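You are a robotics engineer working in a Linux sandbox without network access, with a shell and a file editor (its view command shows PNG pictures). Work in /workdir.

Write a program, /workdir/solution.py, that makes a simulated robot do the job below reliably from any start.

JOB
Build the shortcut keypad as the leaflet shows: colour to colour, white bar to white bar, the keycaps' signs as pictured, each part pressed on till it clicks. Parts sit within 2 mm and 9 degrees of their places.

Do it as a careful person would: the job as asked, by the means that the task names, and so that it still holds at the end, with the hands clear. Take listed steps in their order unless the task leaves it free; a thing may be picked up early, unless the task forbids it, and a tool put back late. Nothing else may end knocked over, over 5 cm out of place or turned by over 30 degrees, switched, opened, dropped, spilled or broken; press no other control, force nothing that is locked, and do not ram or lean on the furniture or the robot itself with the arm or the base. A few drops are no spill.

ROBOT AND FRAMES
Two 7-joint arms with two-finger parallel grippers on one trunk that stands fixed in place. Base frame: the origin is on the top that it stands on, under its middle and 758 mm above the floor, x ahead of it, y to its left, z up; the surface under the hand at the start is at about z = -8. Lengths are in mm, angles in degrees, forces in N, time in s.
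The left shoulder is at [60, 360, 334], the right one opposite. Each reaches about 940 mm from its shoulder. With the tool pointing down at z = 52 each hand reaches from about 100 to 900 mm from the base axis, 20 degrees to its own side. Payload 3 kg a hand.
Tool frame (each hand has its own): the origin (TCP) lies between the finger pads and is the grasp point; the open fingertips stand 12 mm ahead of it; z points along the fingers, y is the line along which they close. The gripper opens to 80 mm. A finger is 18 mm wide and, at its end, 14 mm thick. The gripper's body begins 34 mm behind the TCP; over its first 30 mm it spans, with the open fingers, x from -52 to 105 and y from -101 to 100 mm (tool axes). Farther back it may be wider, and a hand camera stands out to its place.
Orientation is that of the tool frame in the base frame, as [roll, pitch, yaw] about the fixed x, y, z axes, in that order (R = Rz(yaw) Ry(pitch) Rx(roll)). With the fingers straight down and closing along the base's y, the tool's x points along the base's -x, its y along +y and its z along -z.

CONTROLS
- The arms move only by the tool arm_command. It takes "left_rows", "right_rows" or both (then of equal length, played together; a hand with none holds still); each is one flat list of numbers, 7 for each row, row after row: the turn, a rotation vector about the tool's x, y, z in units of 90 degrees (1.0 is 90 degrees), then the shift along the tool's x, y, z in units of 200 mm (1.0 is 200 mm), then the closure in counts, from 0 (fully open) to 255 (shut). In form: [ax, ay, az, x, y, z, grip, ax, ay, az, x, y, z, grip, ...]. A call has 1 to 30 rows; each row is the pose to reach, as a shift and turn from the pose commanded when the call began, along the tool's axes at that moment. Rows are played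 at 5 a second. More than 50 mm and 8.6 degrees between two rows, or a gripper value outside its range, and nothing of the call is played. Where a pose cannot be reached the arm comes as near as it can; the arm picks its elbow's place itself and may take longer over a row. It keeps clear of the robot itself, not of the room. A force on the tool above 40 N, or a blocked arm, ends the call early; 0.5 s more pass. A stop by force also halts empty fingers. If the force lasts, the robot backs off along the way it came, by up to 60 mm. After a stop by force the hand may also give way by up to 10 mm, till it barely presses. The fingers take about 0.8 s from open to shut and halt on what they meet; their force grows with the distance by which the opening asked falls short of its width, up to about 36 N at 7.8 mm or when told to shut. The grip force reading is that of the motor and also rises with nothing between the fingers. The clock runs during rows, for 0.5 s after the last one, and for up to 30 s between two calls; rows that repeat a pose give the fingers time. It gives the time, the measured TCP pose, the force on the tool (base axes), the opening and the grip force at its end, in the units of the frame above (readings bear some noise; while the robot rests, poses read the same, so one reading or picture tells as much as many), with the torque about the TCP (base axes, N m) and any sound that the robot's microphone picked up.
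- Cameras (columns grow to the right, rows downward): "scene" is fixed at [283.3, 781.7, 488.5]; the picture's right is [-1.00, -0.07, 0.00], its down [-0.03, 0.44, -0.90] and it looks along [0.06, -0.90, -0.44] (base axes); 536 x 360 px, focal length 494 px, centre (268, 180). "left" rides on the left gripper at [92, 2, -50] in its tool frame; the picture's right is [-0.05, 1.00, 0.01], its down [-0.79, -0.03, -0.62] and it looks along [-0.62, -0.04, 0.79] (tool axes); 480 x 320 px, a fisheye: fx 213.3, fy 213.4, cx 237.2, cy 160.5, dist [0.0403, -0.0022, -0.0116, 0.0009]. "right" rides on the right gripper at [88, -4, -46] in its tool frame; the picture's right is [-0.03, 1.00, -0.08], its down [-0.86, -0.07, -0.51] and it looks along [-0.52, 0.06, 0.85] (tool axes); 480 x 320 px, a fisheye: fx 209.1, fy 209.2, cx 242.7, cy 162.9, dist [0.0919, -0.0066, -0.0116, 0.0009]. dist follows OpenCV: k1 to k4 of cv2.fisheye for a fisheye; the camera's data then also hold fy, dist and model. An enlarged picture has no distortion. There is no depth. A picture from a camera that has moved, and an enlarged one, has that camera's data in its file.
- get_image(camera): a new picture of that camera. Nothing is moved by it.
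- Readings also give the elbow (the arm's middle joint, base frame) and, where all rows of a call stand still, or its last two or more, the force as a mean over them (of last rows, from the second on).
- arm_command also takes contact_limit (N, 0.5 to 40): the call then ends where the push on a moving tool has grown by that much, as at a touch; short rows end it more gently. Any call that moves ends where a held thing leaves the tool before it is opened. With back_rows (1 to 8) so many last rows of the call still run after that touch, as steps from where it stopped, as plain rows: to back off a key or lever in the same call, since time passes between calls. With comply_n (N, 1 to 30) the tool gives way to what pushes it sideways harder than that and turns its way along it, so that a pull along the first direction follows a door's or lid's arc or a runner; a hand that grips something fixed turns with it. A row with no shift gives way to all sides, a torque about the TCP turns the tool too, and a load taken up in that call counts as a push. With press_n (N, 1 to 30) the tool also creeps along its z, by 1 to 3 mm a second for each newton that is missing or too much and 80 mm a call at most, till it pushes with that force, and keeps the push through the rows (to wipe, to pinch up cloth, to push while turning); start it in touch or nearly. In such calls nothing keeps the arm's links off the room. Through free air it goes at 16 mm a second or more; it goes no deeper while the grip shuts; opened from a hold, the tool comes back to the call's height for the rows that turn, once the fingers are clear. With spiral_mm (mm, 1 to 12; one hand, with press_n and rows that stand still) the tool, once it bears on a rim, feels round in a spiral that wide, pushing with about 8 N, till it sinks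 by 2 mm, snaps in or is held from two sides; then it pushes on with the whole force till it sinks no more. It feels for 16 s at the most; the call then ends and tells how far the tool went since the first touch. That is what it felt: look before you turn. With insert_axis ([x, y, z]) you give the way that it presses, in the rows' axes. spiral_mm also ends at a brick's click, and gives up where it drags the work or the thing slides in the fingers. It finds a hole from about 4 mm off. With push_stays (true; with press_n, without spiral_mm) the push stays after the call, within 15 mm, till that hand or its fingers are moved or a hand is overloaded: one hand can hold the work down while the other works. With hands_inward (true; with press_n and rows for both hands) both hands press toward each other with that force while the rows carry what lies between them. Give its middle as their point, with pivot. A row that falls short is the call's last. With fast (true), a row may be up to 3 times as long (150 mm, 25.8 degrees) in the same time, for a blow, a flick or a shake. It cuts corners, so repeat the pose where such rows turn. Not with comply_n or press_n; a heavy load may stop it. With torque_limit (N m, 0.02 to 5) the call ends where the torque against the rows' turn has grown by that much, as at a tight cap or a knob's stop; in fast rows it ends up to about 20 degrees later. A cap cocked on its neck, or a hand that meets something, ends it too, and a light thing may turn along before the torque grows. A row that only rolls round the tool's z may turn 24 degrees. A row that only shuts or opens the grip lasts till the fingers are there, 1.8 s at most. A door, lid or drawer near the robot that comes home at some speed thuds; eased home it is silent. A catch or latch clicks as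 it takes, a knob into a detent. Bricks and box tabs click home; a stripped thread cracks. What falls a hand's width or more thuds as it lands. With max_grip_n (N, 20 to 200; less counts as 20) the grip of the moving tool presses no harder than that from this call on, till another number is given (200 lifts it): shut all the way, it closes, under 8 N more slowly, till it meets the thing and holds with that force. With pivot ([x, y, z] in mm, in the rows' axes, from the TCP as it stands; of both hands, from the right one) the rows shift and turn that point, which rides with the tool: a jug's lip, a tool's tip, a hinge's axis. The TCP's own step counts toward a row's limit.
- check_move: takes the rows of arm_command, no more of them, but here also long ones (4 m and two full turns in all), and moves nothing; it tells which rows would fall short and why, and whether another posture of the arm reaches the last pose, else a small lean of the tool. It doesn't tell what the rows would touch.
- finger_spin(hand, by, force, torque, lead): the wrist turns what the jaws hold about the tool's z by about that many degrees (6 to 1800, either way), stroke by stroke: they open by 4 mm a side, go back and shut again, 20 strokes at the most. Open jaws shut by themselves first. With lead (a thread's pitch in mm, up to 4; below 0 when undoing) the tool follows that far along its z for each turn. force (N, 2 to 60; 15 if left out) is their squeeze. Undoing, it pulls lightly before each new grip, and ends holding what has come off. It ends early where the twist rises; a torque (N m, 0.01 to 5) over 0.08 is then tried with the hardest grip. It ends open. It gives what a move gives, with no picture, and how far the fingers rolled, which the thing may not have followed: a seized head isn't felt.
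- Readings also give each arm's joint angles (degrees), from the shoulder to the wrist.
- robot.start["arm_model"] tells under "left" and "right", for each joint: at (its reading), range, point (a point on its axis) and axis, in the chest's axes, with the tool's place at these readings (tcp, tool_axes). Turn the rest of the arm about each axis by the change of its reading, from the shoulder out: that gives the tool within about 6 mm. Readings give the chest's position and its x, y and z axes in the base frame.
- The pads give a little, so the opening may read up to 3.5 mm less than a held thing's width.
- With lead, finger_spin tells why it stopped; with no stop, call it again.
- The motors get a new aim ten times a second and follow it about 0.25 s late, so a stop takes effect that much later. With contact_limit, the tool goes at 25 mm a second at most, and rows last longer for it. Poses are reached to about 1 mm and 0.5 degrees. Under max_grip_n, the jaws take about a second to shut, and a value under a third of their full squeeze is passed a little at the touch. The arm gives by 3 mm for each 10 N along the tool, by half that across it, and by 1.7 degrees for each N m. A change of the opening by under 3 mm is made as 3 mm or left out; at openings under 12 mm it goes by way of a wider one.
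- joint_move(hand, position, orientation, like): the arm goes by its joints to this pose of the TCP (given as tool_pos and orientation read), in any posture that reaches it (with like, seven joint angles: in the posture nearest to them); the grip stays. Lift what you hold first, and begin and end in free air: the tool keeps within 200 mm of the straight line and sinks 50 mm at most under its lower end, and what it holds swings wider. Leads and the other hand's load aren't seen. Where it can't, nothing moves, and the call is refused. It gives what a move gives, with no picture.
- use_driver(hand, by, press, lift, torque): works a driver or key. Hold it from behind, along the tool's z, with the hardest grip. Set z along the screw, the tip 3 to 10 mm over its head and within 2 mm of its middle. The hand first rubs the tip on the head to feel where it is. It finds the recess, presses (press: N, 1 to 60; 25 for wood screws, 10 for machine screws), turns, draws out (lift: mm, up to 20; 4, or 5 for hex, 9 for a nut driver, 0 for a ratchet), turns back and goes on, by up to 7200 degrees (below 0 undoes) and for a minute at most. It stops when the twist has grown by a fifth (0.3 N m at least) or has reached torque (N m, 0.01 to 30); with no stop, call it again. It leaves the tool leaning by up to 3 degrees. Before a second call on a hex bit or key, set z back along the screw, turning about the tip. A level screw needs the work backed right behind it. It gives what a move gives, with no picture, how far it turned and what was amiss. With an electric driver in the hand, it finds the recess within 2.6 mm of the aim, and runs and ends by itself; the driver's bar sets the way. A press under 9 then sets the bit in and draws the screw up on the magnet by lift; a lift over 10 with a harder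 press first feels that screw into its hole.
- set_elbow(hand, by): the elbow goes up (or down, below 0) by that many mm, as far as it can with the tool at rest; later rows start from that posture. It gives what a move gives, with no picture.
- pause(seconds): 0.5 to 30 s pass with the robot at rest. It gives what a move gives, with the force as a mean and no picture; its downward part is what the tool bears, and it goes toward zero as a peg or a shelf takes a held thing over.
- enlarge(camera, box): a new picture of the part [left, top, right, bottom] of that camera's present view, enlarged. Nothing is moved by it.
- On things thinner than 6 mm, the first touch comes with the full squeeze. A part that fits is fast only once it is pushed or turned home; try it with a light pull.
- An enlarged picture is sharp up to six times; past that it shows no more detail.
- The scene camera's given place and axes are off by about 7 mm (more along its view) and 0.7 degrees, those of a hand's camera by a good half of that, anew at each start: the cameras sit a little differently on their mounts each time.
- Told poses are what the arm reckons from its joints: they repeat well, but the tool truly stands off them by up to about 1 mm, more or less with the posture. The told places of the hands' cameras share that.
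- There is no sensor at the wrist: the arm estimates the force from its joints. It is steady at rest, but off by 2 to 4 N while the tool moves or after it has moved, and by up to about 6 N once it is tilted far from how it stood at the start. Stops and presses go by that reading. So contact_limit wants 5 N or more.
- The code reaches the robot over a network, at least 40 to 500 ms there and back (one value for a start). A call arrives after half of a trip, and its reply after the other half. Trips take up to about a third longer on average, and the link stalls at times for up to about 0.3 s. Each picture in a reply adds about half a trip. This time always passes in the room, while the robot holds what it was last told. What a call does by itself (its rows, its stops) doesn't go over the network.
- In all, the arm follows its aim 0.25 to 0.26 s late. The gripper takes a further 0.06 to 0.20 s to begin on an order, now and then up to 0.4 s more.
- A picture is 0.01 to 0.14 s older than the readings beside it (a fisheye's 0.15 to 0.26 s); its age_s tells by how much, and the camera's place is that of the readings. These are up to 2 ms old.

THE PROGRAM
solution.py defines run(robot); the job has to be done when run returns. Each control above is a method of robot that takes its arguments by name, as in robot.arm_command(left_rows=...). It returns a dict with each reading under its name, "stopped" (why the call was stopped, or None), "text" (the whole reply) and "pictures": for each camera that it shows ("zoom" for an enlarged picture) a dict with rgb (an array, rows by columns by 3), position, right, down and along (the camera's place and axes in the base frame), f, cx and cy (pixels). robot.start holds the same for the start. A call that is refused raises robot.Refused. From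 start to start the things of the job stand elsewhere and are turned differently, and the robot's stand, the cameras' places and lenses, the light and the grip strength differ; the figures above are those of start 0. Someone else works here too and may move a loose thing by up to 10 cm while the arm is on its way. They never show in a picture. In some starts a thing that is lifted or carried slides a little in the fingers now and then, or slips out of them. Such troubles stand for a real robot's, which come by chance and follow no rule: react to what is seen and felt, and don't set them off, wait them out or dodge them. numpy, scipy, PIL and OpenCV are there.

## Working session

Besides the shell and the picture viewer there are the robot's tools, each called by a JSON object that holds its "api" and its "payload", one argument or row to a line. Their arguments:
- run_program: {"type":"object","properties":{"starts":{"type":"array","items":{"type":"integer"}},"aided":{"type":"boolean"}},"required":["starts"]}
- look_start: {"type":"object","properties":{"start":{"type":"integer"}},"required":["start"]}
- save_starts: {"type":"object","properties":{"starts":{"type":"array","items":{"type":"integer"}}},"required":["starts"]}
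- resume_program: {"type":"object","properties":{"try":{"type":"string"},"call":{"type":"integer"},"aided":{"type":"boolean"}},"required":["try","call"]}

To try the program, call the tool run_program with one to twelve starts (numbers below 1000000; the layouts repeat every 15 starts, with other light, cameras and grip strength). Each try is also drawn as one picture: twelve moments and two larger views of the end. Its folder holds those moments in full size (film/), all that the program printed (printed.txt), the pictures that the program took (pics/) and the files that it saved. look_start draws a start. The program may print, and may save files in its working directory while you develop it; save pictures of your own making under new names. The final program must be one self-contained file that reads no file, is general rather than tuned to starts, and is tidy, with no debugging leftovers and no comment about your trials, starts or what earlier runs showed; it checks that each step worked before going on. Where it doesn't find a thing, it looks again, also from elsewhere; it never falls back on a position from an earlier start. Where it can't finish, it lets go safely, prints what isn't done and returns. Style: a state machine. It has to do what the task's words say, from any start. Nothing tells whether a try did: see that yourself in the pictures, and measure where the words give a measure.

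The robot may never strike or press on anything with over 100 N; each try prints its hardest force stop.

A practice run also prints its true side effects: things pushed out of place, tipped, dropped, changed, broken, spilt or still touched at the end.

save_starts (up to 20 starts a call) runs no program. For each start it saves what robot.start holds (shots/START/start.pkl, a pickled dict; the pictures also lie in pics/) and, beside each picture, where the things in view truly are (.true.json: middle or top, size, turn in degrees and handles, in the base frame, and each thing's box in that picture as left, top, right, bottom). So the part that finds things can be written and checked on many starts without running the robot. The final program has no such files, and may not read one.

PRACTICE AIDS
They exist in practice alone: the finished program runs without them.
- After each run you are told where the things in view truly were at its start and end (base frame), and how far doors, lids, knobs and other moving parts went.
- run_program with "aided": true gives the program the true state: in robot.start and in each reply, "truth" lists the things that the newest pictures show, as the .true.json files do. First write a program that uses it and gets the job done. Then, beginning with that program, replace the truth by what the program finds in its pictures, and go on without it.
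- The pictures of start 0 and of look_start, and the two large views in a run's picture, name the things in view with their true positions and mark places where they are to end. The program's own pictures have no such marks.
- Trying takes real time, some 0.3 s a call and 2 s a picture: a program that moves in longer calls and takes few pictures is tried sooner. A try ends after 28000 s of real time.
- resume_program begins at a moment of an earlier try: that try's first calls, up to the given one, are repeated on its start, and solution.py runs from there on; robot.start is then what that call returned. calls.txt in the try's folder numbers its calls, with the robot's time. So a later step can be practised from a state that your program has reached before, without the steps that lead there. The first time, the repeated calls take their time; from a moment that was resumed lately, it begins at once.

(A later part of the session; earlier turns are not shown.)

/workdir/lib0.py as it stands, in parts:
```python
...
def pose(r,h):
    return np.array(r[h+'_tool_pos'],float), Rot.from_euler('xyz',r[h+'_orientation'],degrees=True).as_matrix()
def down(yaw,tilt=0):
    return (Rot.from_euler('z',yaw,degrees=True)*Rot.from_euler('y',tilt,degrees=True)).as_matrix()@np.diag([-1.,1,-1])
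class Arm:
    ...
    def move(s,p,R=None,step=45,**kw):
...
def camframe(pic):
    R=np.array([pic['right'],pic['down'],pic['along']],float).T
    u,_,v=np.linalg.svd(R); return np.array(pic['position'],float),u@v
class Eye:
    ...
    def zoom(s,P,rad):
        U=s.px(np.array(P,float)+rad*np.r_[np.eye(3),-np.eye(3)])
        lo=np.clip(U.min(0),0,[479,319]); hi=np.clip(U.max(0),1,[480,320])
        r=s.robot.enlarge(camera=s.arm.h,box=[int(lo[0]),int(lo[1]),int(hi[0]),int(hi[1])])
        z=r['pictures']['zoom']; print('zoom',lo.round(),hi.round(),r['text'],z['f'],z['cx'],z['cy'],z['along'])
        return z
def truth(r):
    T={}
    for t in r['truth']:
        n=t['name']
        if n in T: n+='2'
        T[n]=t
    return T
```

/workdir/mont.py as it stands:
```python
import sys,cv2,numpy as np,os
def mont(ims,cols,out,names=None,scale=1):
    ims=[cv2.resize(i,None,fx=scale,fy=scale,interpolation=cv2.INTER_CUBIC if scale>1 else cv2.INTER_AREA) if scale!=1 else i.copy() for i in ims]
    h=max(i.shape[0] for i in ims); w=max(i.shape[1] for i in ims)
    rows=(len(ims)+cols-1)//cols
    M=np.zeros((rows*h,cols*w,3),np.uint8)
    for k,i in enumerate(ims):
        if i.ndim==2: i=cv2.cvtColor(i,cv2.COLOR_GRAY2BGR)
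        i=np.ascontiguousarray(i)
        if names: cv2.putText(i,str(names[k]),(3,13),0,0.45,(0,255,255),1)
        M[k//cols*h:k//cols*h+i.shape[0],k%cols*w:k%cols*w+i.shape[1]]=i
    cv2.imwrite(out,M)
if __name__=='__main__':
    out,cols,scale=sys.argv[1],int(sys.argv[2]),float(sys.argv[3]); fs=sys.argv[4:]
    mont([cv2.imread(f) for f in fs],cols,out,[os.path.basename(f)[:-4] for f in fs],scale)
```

View /workdir/v/a.png

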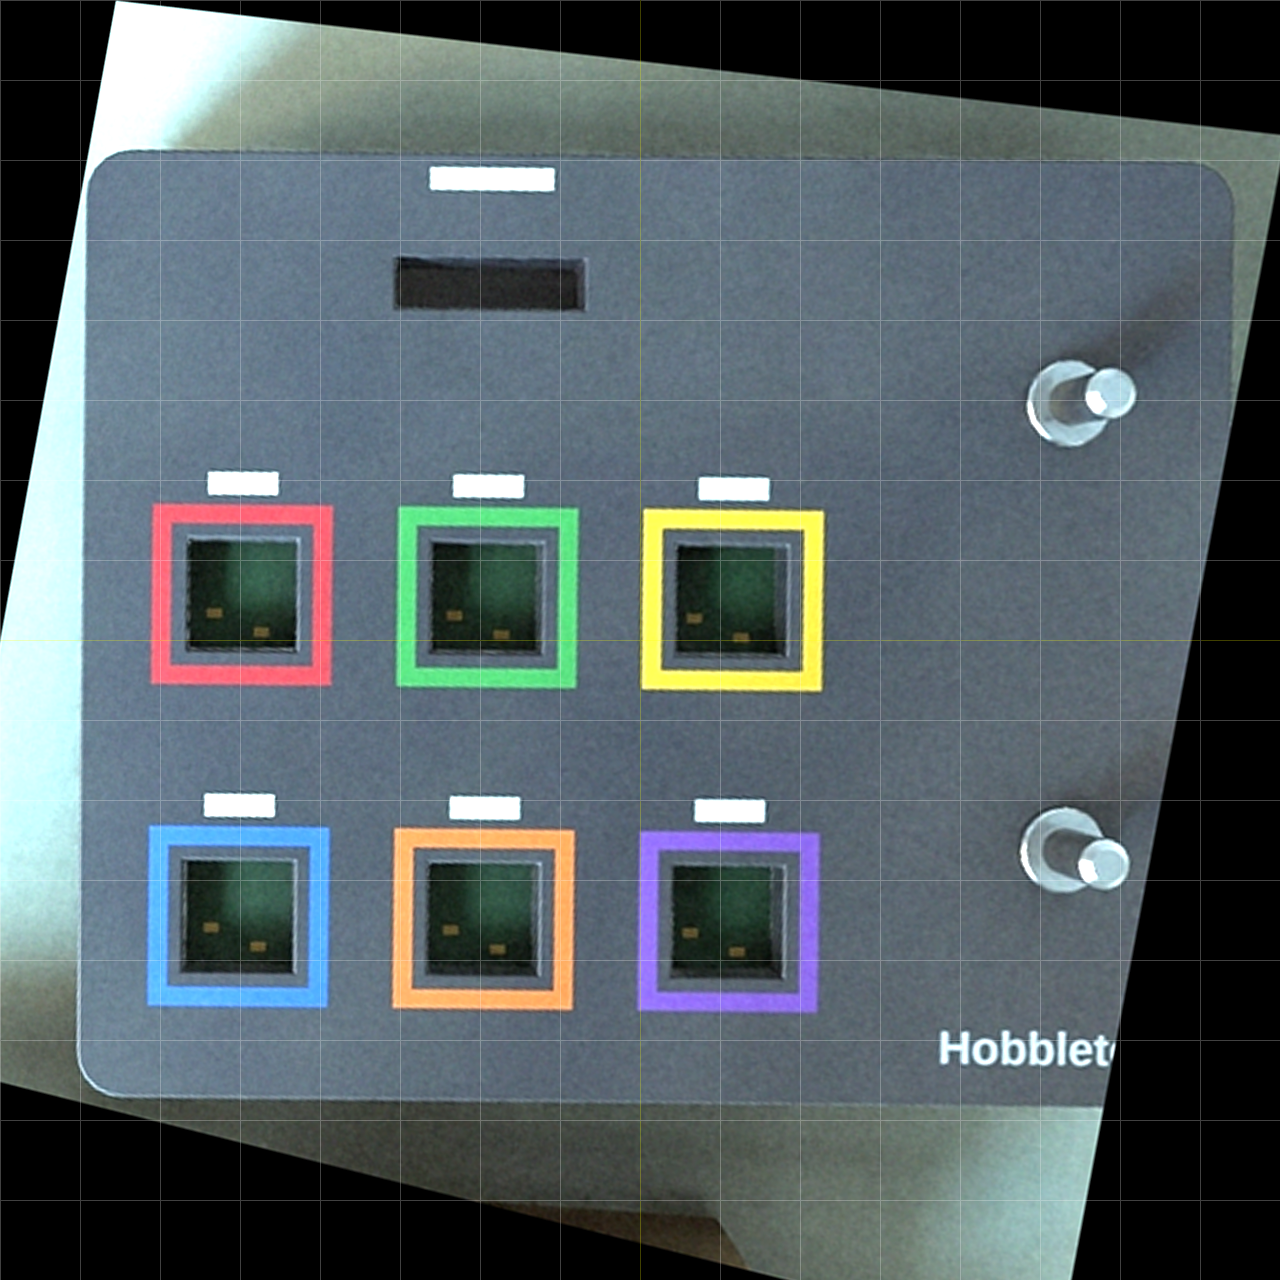

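View /workdir/v/b.png

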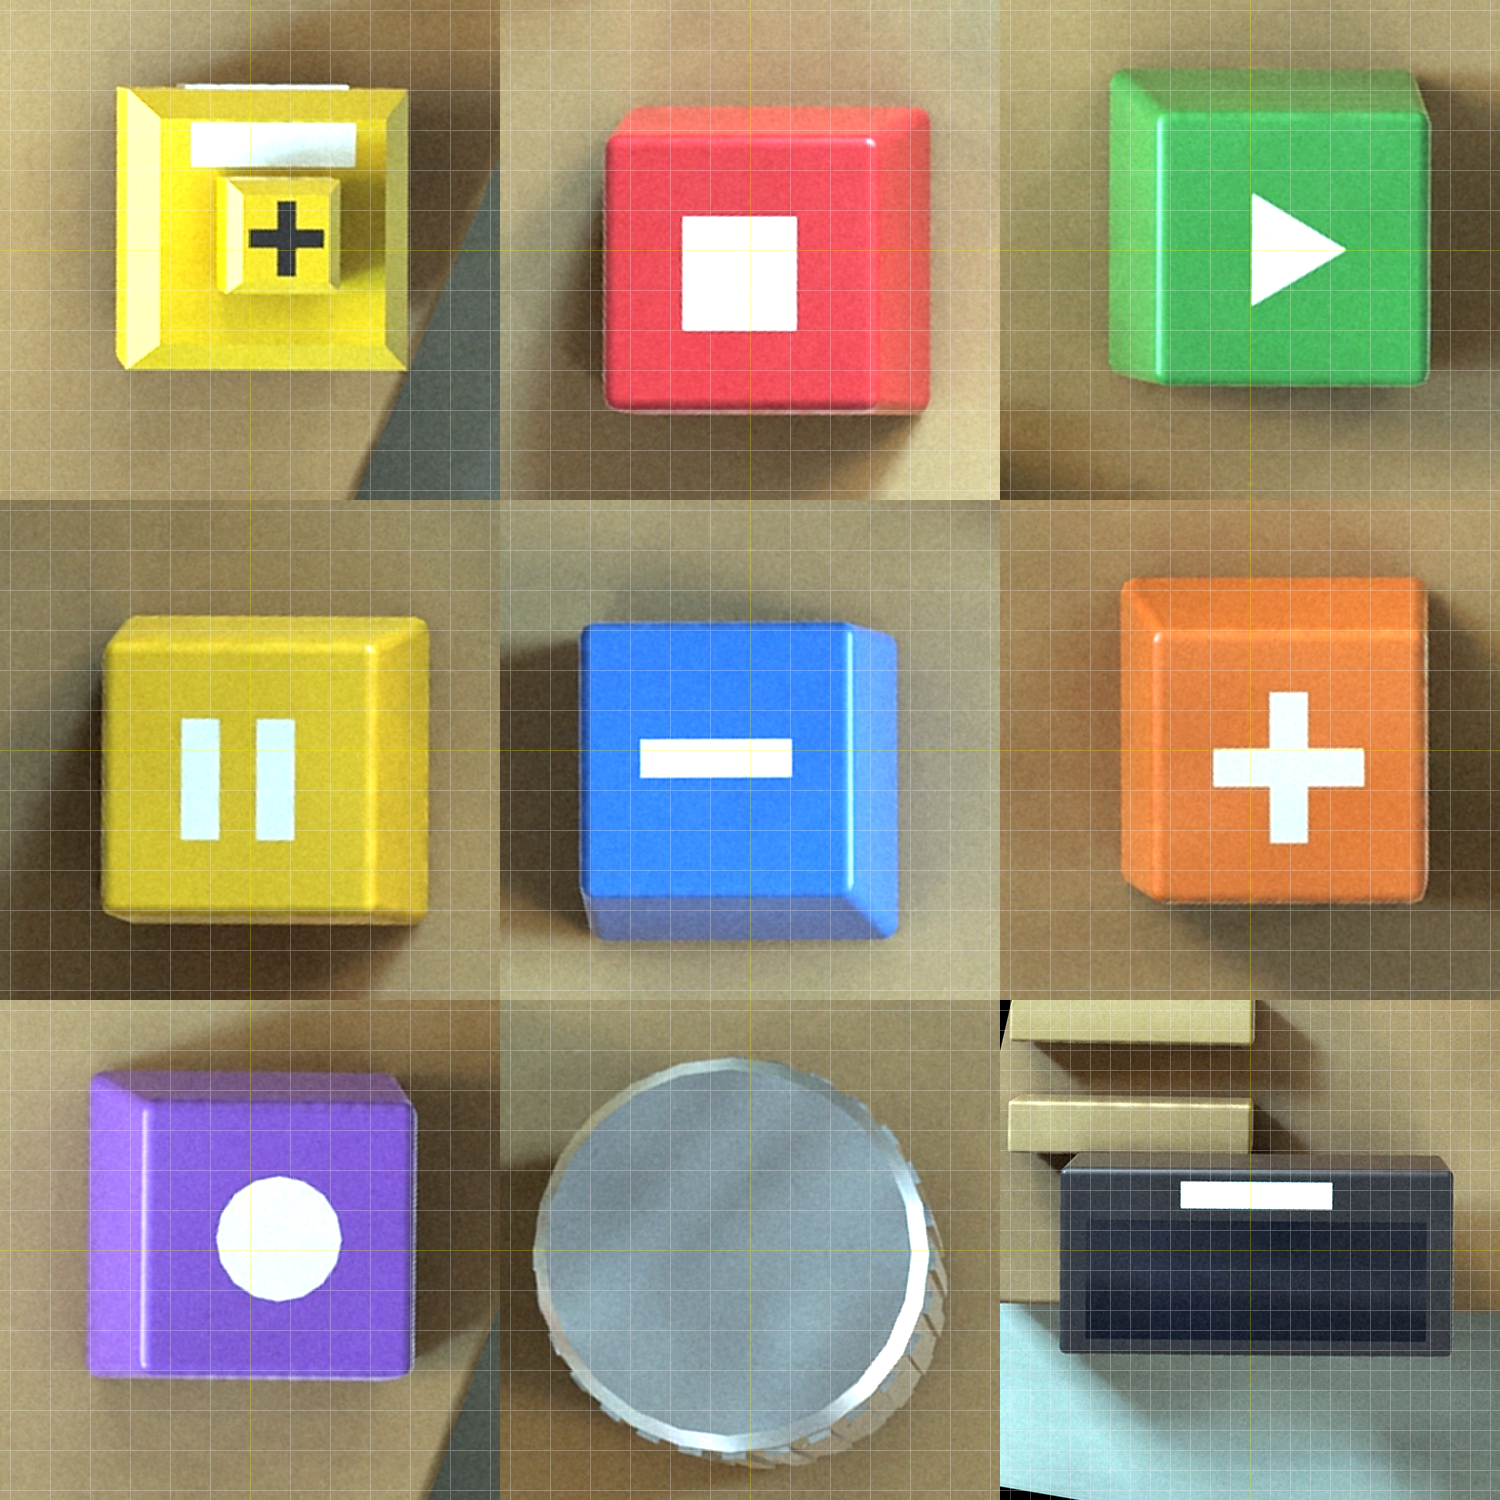

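View /workdir/v/c.png

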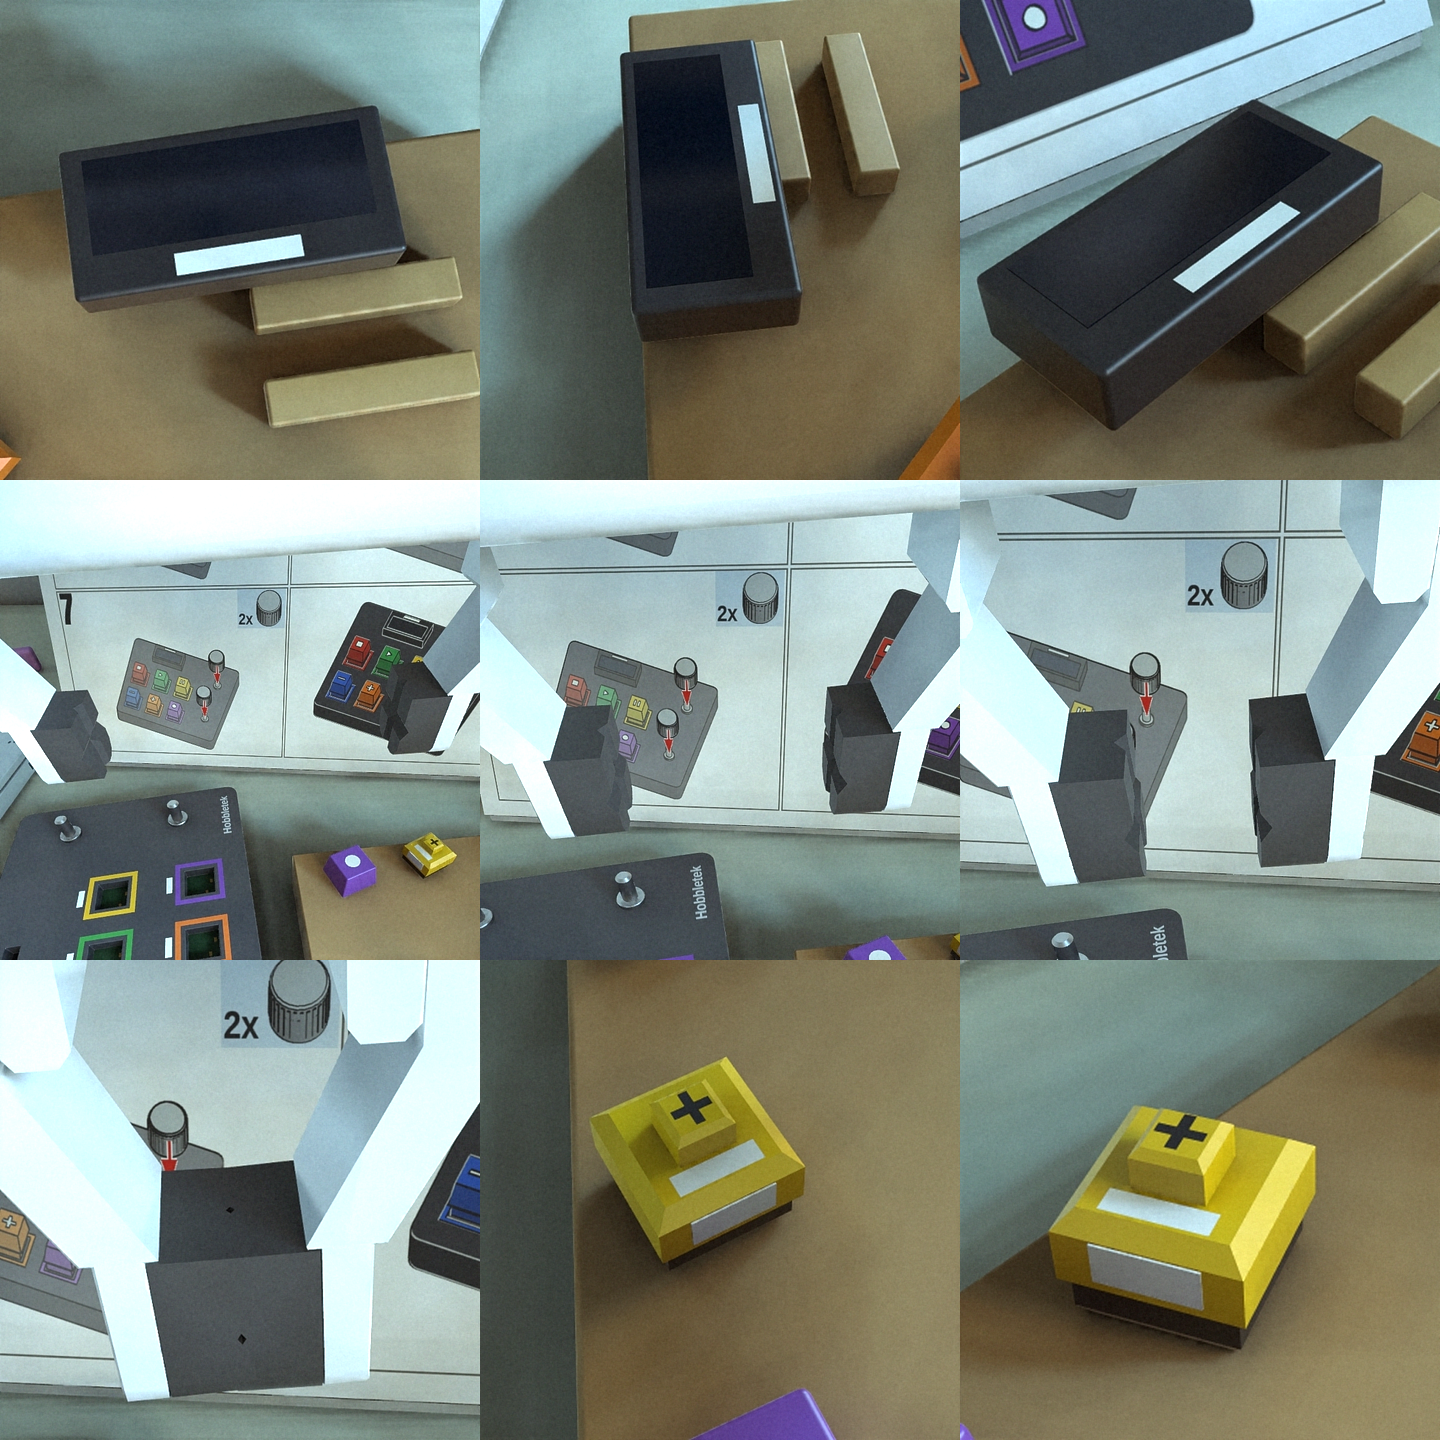

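```bash
cd /workdir && cat > meas.py <<'E'
import pickle,numpy as np,cv2
from scipy.spatial.transform import Rotation as Rot
from scipy.optimize import least_squares
from scipy.spatial import ConvexHull
from scipy.ndimage import gaussian_filter1d
from lib0 import camframe
from mont import mont
np.set_printoptions(precision=3,suppress=True,linewidth=200)
def rv(v): return Rot.from_rotvec(v,degrees=True).as_matrix()
def rz(a): return rv([0,0,a])
def proj(pic,cal,P,dv=None):
    p,R=camframe(pic); p=p+R@cal[:3]; R=R@rv(cal[3:6])
    if dv is not None: p=p+dv[:3]; R=rv(dv[3:])@R
    q=(P-p)@R
    return q[:,:2]/q[:,2:]*pic['f']*(1+cal[6]/100)+[pic['cx']-.5,pic['cy']-.5],p
def seg(a,b,n=6,m=.15):
    a=np.array(a,float);b=np.array(b,float); t=np.linspace(m,1-m,n)[:,None]
    return a+(b-a)*t,np.tile((b-a)/np.linalg.norm(b-a),(n,1))
def rect(cx,cy,w,h,z): return np.array([[cx-w/2,cy-h/2,z],[cx+w/2,cy-h/2,z],[cx+w/2,cy+h/2,z],[cx-w/2,cy+h/2,z]])
def loop(Q,n=6): return [seg(Q[i],Q[(i+1)%len(Q)],n) for i in range(len(Q))]
def circ(cx,cy,r,z,n=32):
    a=np.arange(n)*2*np.pi/n; return [(np.c_[cx+r*np.cos(a),cy+r*np.sin(a),a*0+z],np.c_[-np.sin(a),np.cos(a),a*0])]
def cat(L): return np.vstack([l[0] for l in L]),np.vstack([l[1] for l in L])
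def hidden(P,eye,solids,eps=.12):
    H=np.zeros(len(P),bool)
    for S in solids:
        E=ConvexHull(S).equations
        a=P@E[:,:3].T+E[:,3]+eps; b=eye@E[:,:3].T+E[:,3]+eps; d=b-a
        t=-a/np.where(abs(d)<1e-9,1e-9,d)
        lo=np.where(d<0,t,0).max(1).clip(0); hi=np.where(d>=0,t,1).min(1)
        H|=lo<hi
    return H
def search(img,U,N,w):
    s=np.arange(-w-3,w+3.01,.5); Tn=np.c_[-N[:,1],N[:,0]]
    prof=0
    for o in (-2,-1,0,1,2):
        X=(U+o*Tn)[:,None,:]+s[None,:,None]*N[:,None,:]
        prof=prof+cv2.remap(img,X[...,0].astype('f4'),X[...,1].astype('f4'),cv2.INTER_LINEAR,borderMode=cv2.BORDER_REPLICATE)/5
    g=np.linalg.norm(gaussian_filter1d(prof,1.6,axis=1,order=1),axis=2)*2
    pk=(g[:,1:-1]>=g[:,:-2])&(g[:,1:-1]>=g[:,2:])
    k=(np.sqrt(g[:,1:-1])*pk*np.exp(-.5*(s[1:-1]/w)**2)*(abs(s[1:-1])<=w)).argmax(1)+1; i=np.arange(len(U))
    a,b,c=g[i,k-1],g[i,k],g[i,k+1]
    off=s[k]+.25*(a-c)/np.minimum(a-2*b+c,-1e-6)
    ok=(b>3)&(abs(off)<=w)&(U>3).all(1)&(U<476).all(1)
    return U+off[:,None]*N,ok
def solve(pics,fn,x0,prior,ws,out):
    # fn(x,i)-> P,T,solids,cal,dv
    x=np.array(x0,float); imgs=[p['rgb'].astype('f4') for p in pics]
    for w in ws:
        M=[]
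        for i,p in enumerate(pics):
            P,T,S,cal,dv=fn(x,i); U,eye=proj(p,cal,P,dv); t=proj(p,cal,P+.1*T,dv)[0]-U; t/=np.linalg.norm(t,axis=1)[:,None]; N=np.c_[t[:,1],-t[:,0]]
            Z,ok=search(imgs[i],U,N,w); vis=~hidden(P,eye,S); M.append((Z,N,ok&vis,vis))
        def res(x):
            o=[]
            for i,p in enumerate(pics):
                P,T,S,cal,dv=fn(x,i); Z,N,ok,_=M[i]; o.append((((proj(p,cal,P,dv)[0]-Z)*N).sum(1))[ok])
            r=np.concatenate(o); c=max(.3,w/5)
            return np.r_[np.sign(r)*c*np.sqrt(np.log1p((r/c)**2)),prior(x)]
        r=least_squares(res,x,method='lm',max_nfev=8*len(x)); x=r.x
    print('median res',np.median(abs(r.fun)),len(r.fun))
    ims=[]
    for i,p in enumerate(pics):
        P,T,S,cal,dv=fn(x,i); U,_=proj(p,cal,P,dv); im=cv2.convertScaleAbs(p['rgb'][...,::-1].copy(),alpha=1.3); Z,N,ok,vis=M[i]
        for u,z,n,o in zip(U[vis],Z[vis],N[vis],ok[vis]): cv2.circle(im,(int(u[0]*16),int(u[1]*16)),20,(0,255,0) if o and abs((u-z)@n)<1 else (255,0,255),-1,cv2.LINE_AA,4)
        ims.append(im)
    mont(ims,4 if len(ims)>6 else 3,out)
    return x
E
cat > meas_case.py <<'E'
from meas import *
D=pickle.load(open('views13.pkl','rb')); pics=[v['pic'] for v in D['V'] if v['tag']=='case']; n=len(pics)
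def model(g,full):
    py,o,i,bw,bh,by,dx,dy,dw,dh=g[:10]; L=[]
    for y in (0,-py):
        for x in (-31,0,31): L+=loop(rect(x,y,o,o,0))+loop(rect(x,y,i,i,0))+loop(rect(x,y+by,bw,bh,0),3)
    L+=loop(rect(dx,dy,dw,dh,0),4)
    if full:
        sx,sy,sw,sh,cx,cy,cw,ch,k1x,k1y,k2x,k2y,r1,z1,r2,z2,ho,ze=g[10:]
        L+=loop(rect(sx,sy,sw,sh,ze))+loop(rect(cx,cy,cw,ch,ze),20)
        for x,y in ((k1x,k1y),(k2x,k2y)): L+=circ(x,y,r1,z1)+circ(x,y,r2,z2)
        for y in (0,-py):
            for x in (-31,0,31): L+=loop(rect(x,y,ho,ho,ze),3)
    return cat(L)
g0=[40.6,22.8,18.2,9,3,14.1,0,52.9,16,3, 0,39.7,24,6.4,21,-3.4,145,120,73,25.3,73,-31,5.2,1.5,2.5,12,14.2,-.2]
def mk(free,full):
    def fn(x,i):
        P,T=model(x[12+6*n:] if free else g0,full); R=rz(x[10])
        return P*x[11]/100@R.T+x[7:10],T@R.T,[],x[:7],x[12+6*i:18+6*i]
    return fn
c=np.array([325,126,14.])+rz(5)@[-19,5.3,0]
x=np.r_[np.zeros(7),c,4.5,100,np.zeros(6*n)]
pr=lambda x: np.r_[x[:3]/4,x[3:6]/.4,x[6]/.5,(x[12:12+6*n].reshape(n,6)/[.3,.3,.3,.06,.06,.06]).ravel()]*.5
x=solve(pics,mk(0,0),x,pr,[14,10,6,4,3],'v/a.png'); print(x[:12])
x=solve(pics,mk(1,1),np.r_[x,g0],pr,[5,3,2],'v/a.png'); print(x[:12]); print(x[12:12+6*n].reshape(n,6)); print(x[12+6*n:])
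np.save('cal13.npy',x[:12])
E
time python meas_case.py
```

```text
median res 0.2718835126157739 2803
[ -0.321  -1.203  -2.003  -0.065  -0.318  -0.122   0.126 304.417 128.707  12.336   4.407 100.446]
median res 0.06801735445801625 4365
[ -0.471  -1.414  -1.71   -0.121  -0.272  -0.179   0.339 304.471 128.673  12.152   4.475 100.251]
[[-0.51   0.466 -0.295  0.014  0.032 -0.009]
 [-0.103  0.269  0.032  0.037 -0.011 -0.012]
 [-0.317  0.81   0.289  0.012 -0.001 -0.035]
 [ 0.28  -0.347 -0.011  0.002  0.003  0.02 ]
 [-0.003 -0.897  0.011 -0.073  0.015  0.008]
 [-0.488 -0.597 -0.082  0.026  0.06  -0.019]
 [ 0.343  0.072  0.239  0.029 -0.026 -0.007]
 [ 0.8    0.226 -0.183 -0.024 -0.054  0.016]]
[ 40.688  22.713  17.98    8.79    2.767  14.062   0.018  52.79   15.578   2.739  -0.176  39.584  24.063   6.465  21.392  -4.102 144.864 119.614  72.631  25.169  72.643 -31.001   5.314   1.383
   2.91   11.496  13.896  -0.302]
real	2m9.962s
user	2m9.876s
sys	0m0.228s
```

View /workdir/v/a.png

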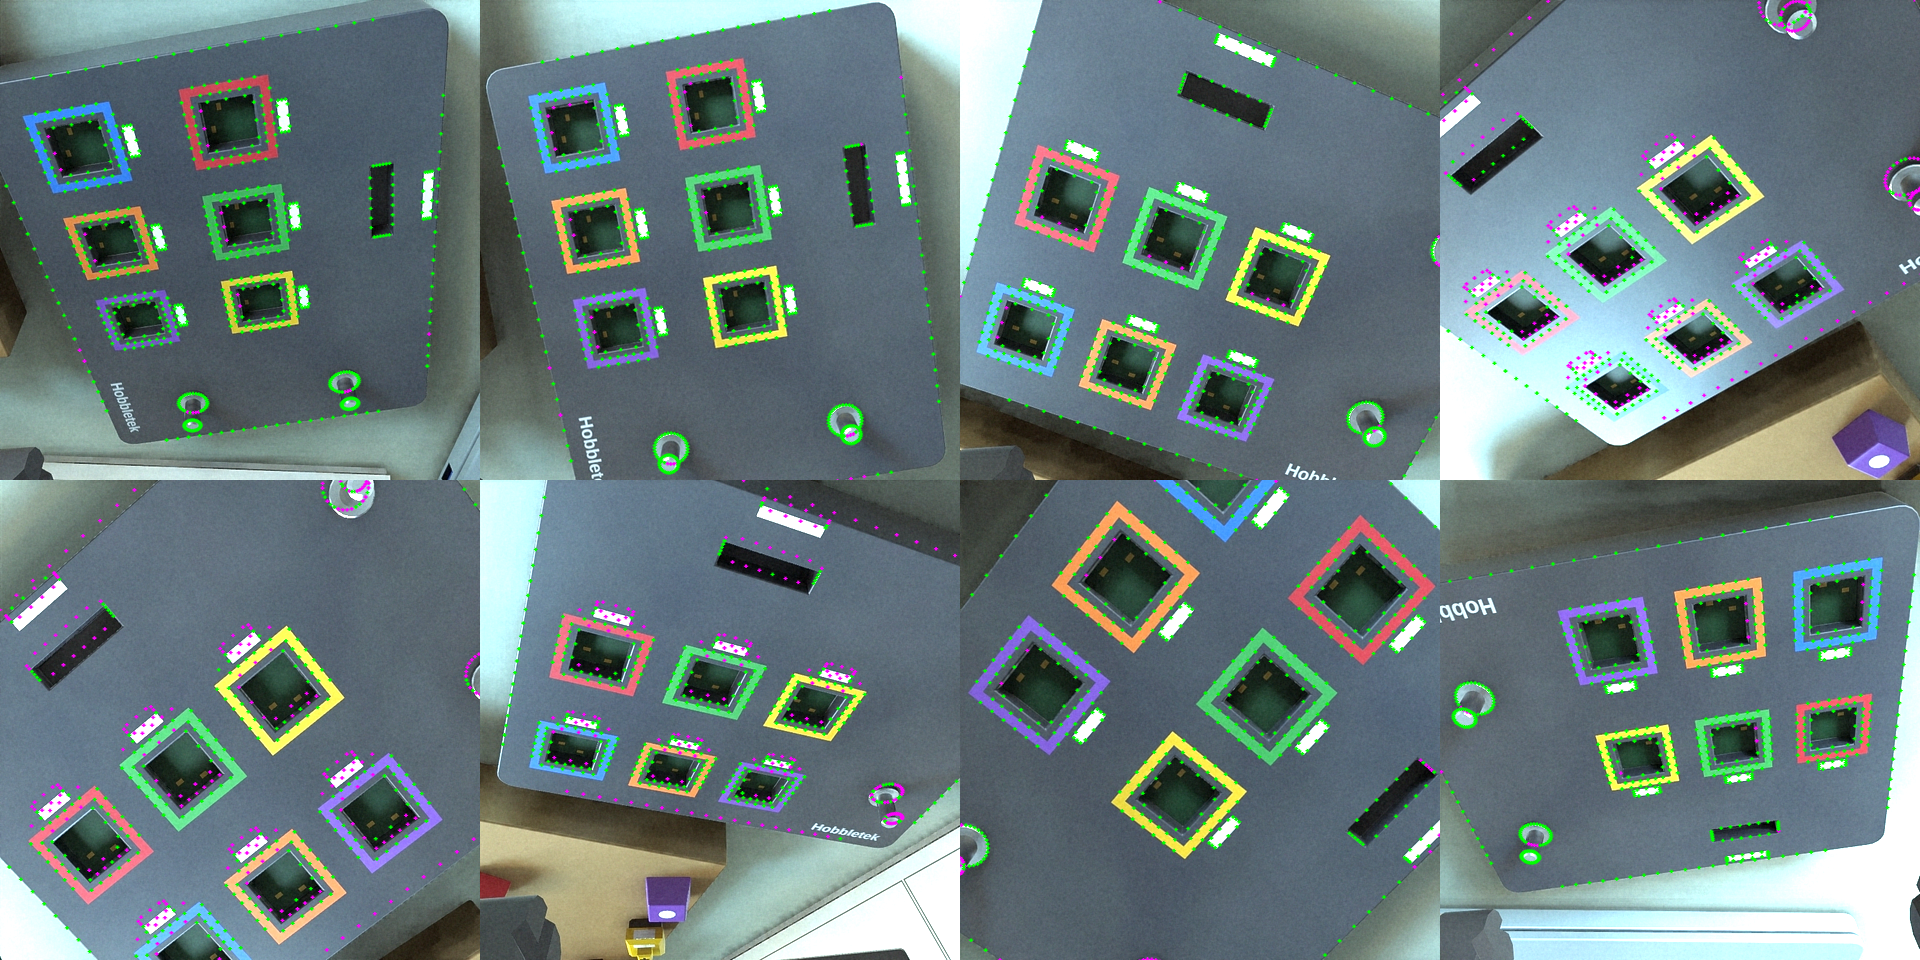

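```bash
cd /workdir && cat lib0.py > solution.py; cat >> solution.py <<'E'
def rz(a): return Rot.from_euler('z',a,degrees=True).as_matrix()
def wrap(a,m=360): return (a+m/2)%m-m/2
def run(robot):
    T=truth(robot.start)
    a=Arm(robot,'left'); e=Eye(robot,a); V=[]
    def show(tag):
        r=a.r; ex={k:v for k,v in r.items() if not k.startswith(('left','right','chest','head')) and k not in('text','truth','pictures')}
        print(tag,r['left_tool_pos'],r['left_orientation'],'F',r['left_wrist_force'],'gap',r['left_finger_gap'],r['left_gripper_force'],ex)
    def shot(tag,P,rad):
        z=e.zoom(P,rad); V.append(dict(tag=tag,pic=z,pose=pose(a.r,'left'),gap=a.r['left_finger_gap']))
    def cnt(g): return int(255*(1-g/80))
    a.move([420,157,300]); a.move([330,126,200]); a.move([330,0,100])
    s=1.012; O=np.array([303.1,128.4,14]); cy=4.6
    jobs=[('display',(0,39.6),20,7.5,-6),('yellow key switch',(31,0),15,6,-5),('red key switch',(-31,0),15,6,-5),('yellow keycap',(31,0),18,1,6),('red keycap',(-31,0),18,3,6),('volume knob2',(72.6,25.2),21,4,3)]
    for n,xy,w,tip,seat in jobs:
        t=T[n]; c=np.array(t['centre']); zb=t['foot_top_z'][0]
        rel=0 if abs(wrap(t['yaw']+45))<90 else -180
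        y=wrap(t['yaw']+rel+45)-45
        if 'knob' in n: y=0; rel=0
        print('==',n,t,y)
        a.grip=cnt(w+10); a.move([*c[:2],80],down(y)); a.move([*c[:2],zb+tip+12+8],down(y)); show('hover')
        a.move([*c[:2],zb+tip+12],down(y),contact_limit=8); show('down'); shot(n+' open',c,22)
        a.grip=255; a.move(pose(a.r,'left')[0]); show('closed'); shot(n+' closed',c,22)
        a.move([*c[:2],80],down(y),step=20); show('lift')
        P=O+rz(cy)@[xy[0]*s,xy[1]*s,0]; R=down(cy+rel); zs=P[2]+seat+tip+12
        a.move([*((P+c)/2)[:2],80],down((cy+rel+y)/2))
        a.move([*P[:2],80],R); a.move([*P[:2],zs+14],R); a.move([*P[:2],zs+12],R); show('above'); shot(n+' above',P+[0,0,12],28); print(truth(a.r).get(n))
        a.move([*P[:2],zs-2],R,contact_limit=6,step=2); show('touch')
        a.r=robot.arm_command(left_rows=[0,0,0,0,0,0,255]*8,press_n=25); show('press'); shot(n+' pressed',P+[0,0,8],28)
        a.grip=cnt(w+6); a.move(pose(a.r,'left')[0]); show('open')
        a.move([*P[:2],75],R,step=15); show('up'); shot(n+' done',P+[0,0,8],28); print(truth(a.r).get(n),P)
    pickle.dump(dict(V=V,T=T,t=e.t,R=e.R),open('views.pkl','wb'))
E
sed -i "s/; print('zoom'.*$//" solution.py lib0.py
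```

```text
(no output)
```

{"api": "run_program", "payload": {
  "starts": [13],
  "aided": true
}}

```text
start 13: the program crashed; ended at 42 s after 34 calls; force stops 0; side effects: none; picture: runs/008_start13/film.png
truly, at the start (base frame, mm): keypad case middle [325.0, 126.0, 10.0], turned 5.0 degrees; red key switch middle [324.0, -64.0, 25.0], turned 121.0 degrees; red keycap middle [263.0, -1.0, 23.0], turned 163.0 degrees; green key switch middle [211.0, -117.0, 25.0], turned -33.0 degrees; green keycap middle [274.0, -81.0, 23.0], turned 42.0 degrees; yellow key switch middle [334.0, -14.0, 25.0], turned 24.0 degrees; yellow keycap middle [261.0, -42.0, 23.0], turned 167.0 degrees; blue key switch middle [216.0, -63.0, 25.0], turned -107.0 degrees; blue keycap middle [223.0, -20.0, 23.0], turned -133.0 degrees; orange key switch middle [313.0, -105.0, 25.0], turned 43.0 degrees; orange keycap middle [266.0, -116.0, 23.0], turned 68.0 degrees; purple key switch middle [209.0, 18.0, 25.0], turned 178.0 degrees; purple keycap middle [331.0, 21.0, 23.0], turned 21.0 degrees; volume knob middle [210.0, -153.0, 25.0], turned -170.0 degrees; volume knob middle [279.0, -160.0, 25.0], turned -137.0 degrees; display middle [340.0, -146.0, 25.0], turned 92.0 degrees
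truly, at the end (base frame, mm): keypad case middle [325.0, 126.0, 10.0], turned 5.0 degrees; red key switch middle [324.0, -64.0, 25.0], turned 121.0 degrees; red keycap middle [263.0, -1.0, 23.0], turned 163.0 degrees; green key switch middle [211.0, -117.0, 25.0], turned -33.0 degrees; green keycap middle [274.0, -81.0, 23.0], turned 42.0 degrees; yellow key switch middle [334.0, -14.0, 25.0], turned 24.0 degrees; yellow keycap middle [261.0, -42.0, 23.0], turned 167.0 degrees; blue key switch middle [216.0, -63.0, 25.0], turned -107.0 degrees; blue keycap middle [223.0, -20.0, 23.0], turned -133.0 degrees; orange key switch middle [313.0, -105.0, 25.0], turned 43.0 degrees; orange keycap middle [266.0, -116.0, 23.0], turned 68.0 degrees; purple key switch middle [209.0, 18.0, 25.0], turned 178.0 degrees; purple keycap middle [331.0, 21.0, 23.0], turned 21.0 degrees; volume knob middle [210.0, -153.0, 25.0], turned -170.0 degrees; volume knob middle [279.0, -160.0, 25.0], turned -137.0 degrees; display middle [300.0, 168.0, 19.0], turned 5.0 degrees
d by as much as was asked; the commanded pose now lies on the row's line, as far along as the tool got", 'clock': 21.7, 'stopped in row 5 (left hand)': "the force on the tool changed by as much as was asked; the commanded pose now lies on the row's line, as far along as the tool got"}
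press [301.7, 168.4, 30.9] [179.9, 0.0, 4.8] F [6.2, -0.7, 21.6] gap 18.7 27.2 {'stopped': None, 'clock': 24.0}
open [301.7, 168.4, 30.6] [-180.0, 0.0, 4.8] F [0.8, 0.3, 0.7] gap 25.9 0.1 {'stopped': None, 'clock': 25.9}
up [297.6, 168.5, 69.9] [-179.6, 0.2, 4.7] F [1.2, -1.1, -0.8] gap 25.9 0.1 {'stopped': None, 'clock': 27.4}
{'name': 'display', 'centre': [300.0, 168.0, 19.0], 'size': [41.0, 20.0, 15.0], 'yaw': 5.0, 'tilt': 10, 'foot_top_z': [8.0, 30.0]} [299.88601207 168.34611291  14.        ]
== yellow key switch {'name': 'yellow key switch', 'centre': [334.0, -14.0, 25.0], 'size': [15.0, 15.0, 15.0], 'yaw': 24.0, 'tilt': 0, 'foot_top_z': [18.0, 33.0]} 24.0
hover [328.4, 11.7, 79.6] [-179.9, 0.2, -133.1] F [1.0, -0.2, 1.3] gap 25.9 0.1 {'stopped': None, 'clock': 33.5}
down [328.4, 11.7, 79.6] [-179.9, 0.2, -133.1] F [1.1, -0.2, 1.4] gap 25.9 0.1 {'stopped': None, 'clock': 34.4}
closed [328.4, 11.7, 79.6] [-179.9, 0.2, -133.1] F [1.1, -0.2, 1.4] gap 0.0 21.3 {'stopped': None, 'clock': 36.0}
lift [328.4, 11.7, 79.6] [-179.9, 0.2, -133.1] F [1.0, -0.2, 1.4] gap 0.0 20.6 {'stopped': None, 'clock': 37.3}
above [328.4, 11.7, 79.6] [-179.9, 0.2, -133.1] F [1.1, -0.1, 1.4] gap 0.0 20.7 {'stopped': None, 'clock': 41.0}
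{'name': 'yellow key switch', 'centre': [334.0, -14.0, 25.0], 'size': [15.0, 15.0, 15.0], 'yaw': 24.0, 'tilt': 0, 'foot_top_z': [18.0, 33.0]}
Traceback (most recent call last):
  File "solution.py", line 74, in run
    a.move([*P[:2],zs-2],R,contact_limit=6,step=2); show('touch')
    ~~~~~~^^^^^^^^^^^^^^^^^^^^^^^^^^^^^^^^^^^^^^^^
  File "solution.py", line 18, in move
    s.r=s.robot.arm_command(**{s.h+'_rows':[float(x) for x in rows]},**kw)
        ~~~~~~~~~~~~~~~~~~~^^^^^^^^^^^^^^^^^^^^^^^^^^^^^^^^^^^^^^^^^^^^^^^
Refused: rows must be a list of 7 to 210 entries
```

```bash
cd /workdir && d=$(ls -d runs/* | tail -1); echo $d; cat $d/printed.txt | sed "s/'stopped': None, //"; python - $d <<'E'
import cv2,glob,sys
from mont import mont
fs=sorted(glob.glob(sys.argv[1]+'/pics/*zoom.png'))
ims=[cv2.convertScaleAbs(cv2.imread(f)[::-1,::-1],alpha=1.3) for f in fs]
mont(ims,5,'v/a.png',scale=.65)
E
```

```text
runs/008_start13
== display {'name': 'display', 'centre': [340.0, -146.0, 25.0], 'size': [41.0, 20.0, 15.0], 'yaw': 92.0, 'tilt': 0, 'foot_top_z': [18.0, 32.0]} -88.0
hover [340.4, -146.5, 45.4] [179.7, -0.1, 92.1] F [1.5, -0.1, -0.1] gap 30.2 0.0 {'clock': 8.5}
down [339.4, -145.7, 38.4] [-179.9, 0.0, 92.1] F [0.9, -0.7, 1.3] gap 30.2 0.0 {'clock': 9.6}
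closed [339.5, -145.7, 38.4] [-179.9, 0.0, 92.1] F [0.9, -0.6, 1.3] gap 18.7 26.8 {'clock': 11.1}
lift [340.1, -145.9, 79.3] [-179.9, 0.0, 92.1] F [1.5, -0.6, -1.7] gap 18.7 26.8 {'clock': 12.8}
above [299.3, 169.0, 39.1] [180.0, 0.0, 4.6] F [0.6, -0.6, 0.4] gap 18.7 26.9 {'clock': 19.7}
{'name': 'display', 'centre': [298.0, 169.0, 26.0], 'size': [41.0, 20.0, 15.0], 'yaw': 5.0, 'tilt': 0, 'foot_top_z': [19.0, 34.0]}
touch [300.1, 168.0, 34.0] [180.0, 0.0, 4.6] F [1.4, -0.7, 0.7] gap 18.7 27.4 {'stopped': "stopped in row 5 (left hand): the force on the tool changed by as much as was asked; the commanded pose now lies on the row's line, as far along as the tool got", 'clock': 21.7, 'stopped in row 5 (left hand)': "the force on the tool changed by as much as was asked; the commanded pose now lies on the row's line, as far along as the tool got"}
press [301.7, 168.4, 30.9] [179.9, 0.0, 4.8] F [6.2, -0.7, 21.6] gap 18.7 27.2 {'clock': 24.0}
open [301.7, 168.4, 30.6] [-180.0, 0.0, 4.8] F [0.8, 0.3, 0.7] gap 25.9 0.1 {'clock': 25.9}
up [297.6, 168.5, 69.9] [-179.6, 0.2, 4.7] F [1.2, -1.1, -0.8] gap 25.9 0.1 {'clock': 27.4}
{'name': 'display', 'centre': [300.0, 168.0, 19.0], 'size': [41.0, 20.0, 15.0], 'yaw': 5.0, 'tilt': 10, 'foot_top_z': [8.0, 30.0]} [299.88601207 168.34611291  14.        ]
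== yellow key switch {'name': 'yellow key switch', 'centre': [334.0, -14.0, 25.0], 'size': [15.0, 15.0, 15.0], 'yaw': 24.0, 'tilt': 0, 'foot_top_z': [18.0, 33.0]} 24.0
hover [328.4, 11.7, 79.6] [-179.9, 0.2, -133.1] F [1.0, -0.2, 1.3] gap 25.9 0.1 {'clock': 33.5}
down [328.4, 11.7, 79.6] [-179.9, 0.2, -133.1] F [1.1, -0.2, 1.4] gap 25.9 0.1 {'clock': 34.4}
closed [328.4, 11.7, 79.6] [-179.9, 0.2, -133.1] F [1.1, -0.2, 1.4] gap 0.0 21.3 {'clock': 36.0}
lift [328.4, 11.7, 79.6] [-179.9, 0.2, -133.1] F [1.0, -0.2, 1.4] gap 0.0 20.6 {'clock': 37.3}
above [328.4, 11.7, 79.6] [-179.9, 0.2, -133.1] F [1.1, -0.1, 1.4] gap 0.0 20.7 {'clock': 41.0}
{'name': 'yellow key switch', 'centre': [334.0, -14.0, 25.0], 'size': [15.0, 15.0, 15.0], 'yaw': 24.0, 'tilt': 0, 'foot_top_z': [18.0, 33.0]}
Traceback (most recent call last):
  File "solution.py", line 74, in run
    a.move([*P[:2],zs-2],R,contact_limit=6,step=2); show('touch')
    ~~~~~~^^^^^^^^^^^^^^^^^^^^^^^^^^^^^^^^^^^^^^^^
  File "solution.py", line 18, in move
    s.r=s.robot.arm_command(**{s.h+'_rows':[float(x) for x in rows]},**kw)
        ~~~~~~~~~~~~~~~~~~~^^^^^^^^^^^^^^^^^^^^^^^^^^^^^^^^^^^^^^^^^^^^^^^
Refused: rows must be a list of 7 to 210 entries
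```

View /workdir/v/a.png

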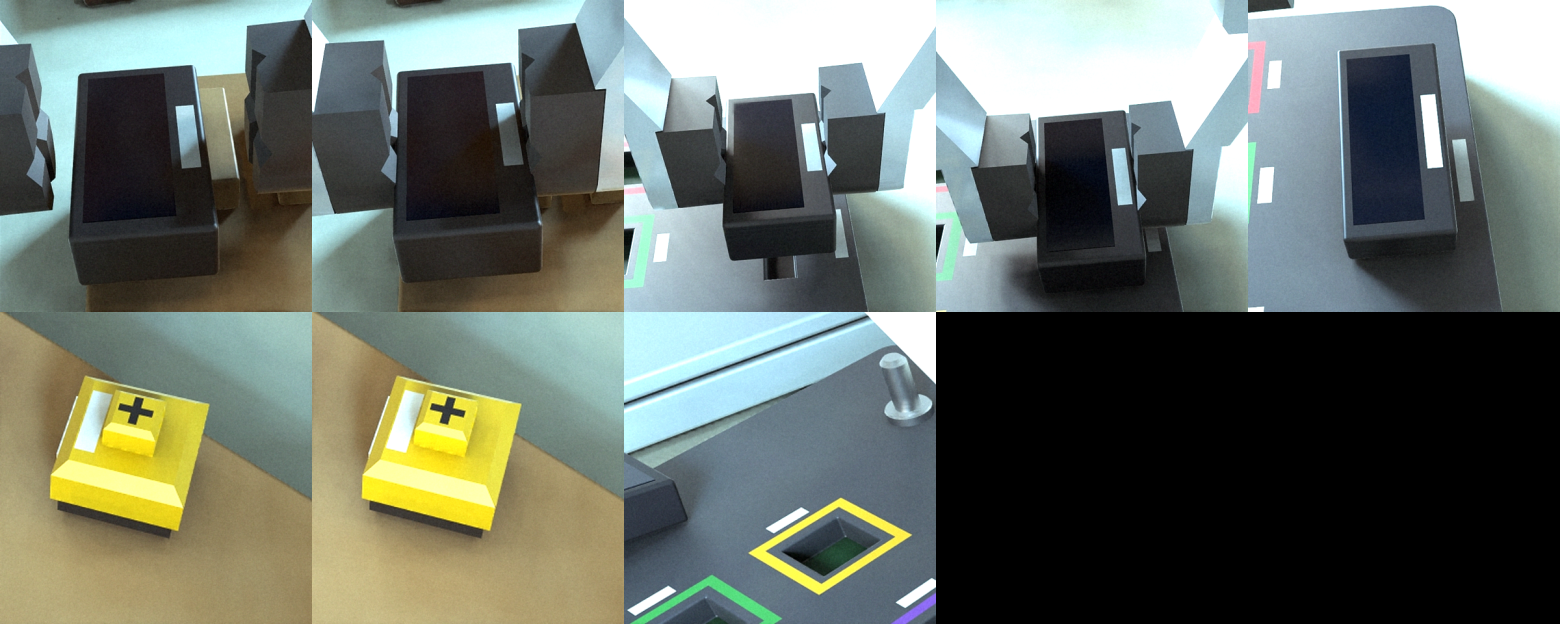

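```bash
cd /workdir && cat lib0.py > solution.py; cat >> solution.py <<'E'
def run(robot):
    p,R=pose(robot.start,'left'); st=dict(p=p,R=R)
    def rep(tag,r):
        pm,Rm=pose(r,'left'); ex={k:v for k,v in r.items() if not k.startswith(('left_','right','chest','head','left joints')) and k not in('text','truth','pictures') and v is not None}
        print(tag,(pm-st['p']).round(1),Rot.from_matrix(Rm@st['R'].T).as_rotvec(degrees=True).round(1),r['left_wrist_force'],ex)
    def mv(tag,p,R=None,step=45,hold=0,**kw):
        p0,R0=st['p'],st['R']; R=R0 if R is None else R
        d=R0.T@(np.array(p,float)-p0); rv=Rot.from_matrix(R0.T@R).as_rotvec(degrees=True)
        n=int(max(1,np.ceil(np.linalg.norm(d)/step),np.ceil(np.linalg.norm(rv)/8))); rows=[]
        for k in list(range(1,n+1))+[n]*hold: rows+=[*(rv*k/n/90),*(d*k/n/200),255]
        r=robot.arm_command(left_rows=[float(x) for x in rows],**kw); st['p']=np.array(p,float); st['R']=R; rep(tag,r); return r
    def wait(t): rep('  wait%.1f'%t,robot.pause(seconds=t))
    mv('big',[420,157,300]); wait(.5); wait(1); wait(3)
    mv('big',[330,126,100],down(0)); wait(.5); wait(1); wait(3)
    mv('big hold',[330,0,100],hold=3); wait(.5); wait(2)
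    mv('rot hold',[340,110,60],down(-60),hold=3); wait(.5); mv('same',st['p'],hold=3); wait(2)
    for d in ([.3,0,0],[.3,0,0],[.3,0,0],[-.3,0,0],[-.3,0,0],[0,.5,0],[0,.5,0],[0,-.5,0],[1,1,0],[-1,-1,0],[0,0,-5],[0,0,-5],[0,0,5]):
        mv(str(d),st['p']+d); wait(1)
    mv('spot',[355,120,34],step=5,hold=2); wait(1)
    r=mv('touch',[355,120,20],step=1,contact_limit=6); print(r['left_tool_pos']); wait(1)
    st['p']=pose(r,'left')[0]; mv('up5',st['p']+[0,0,5]); wait(1)
    mv('dn5',st['p']+[0,0,-5]); wait(1)
    for k in range(4): mv('dn2',st['p']+[0,0,-2]); wait(1)
    wait(3)
    mv('up20',st['p']+[0,0,20],step=10); wait(1); wait(2)
    mv('dn12',st['p']+[0,0,-11]); wait(1)
    rep('press',robot.arm_command(left_rows=[0,0,0,0,0,0,255]*8,press_n=25)); wait(1); wait(1)
    mv('up20',st['p']+[0,0,20],step=10); wait(1); wait(2)
E
```

```text
(no output)
```

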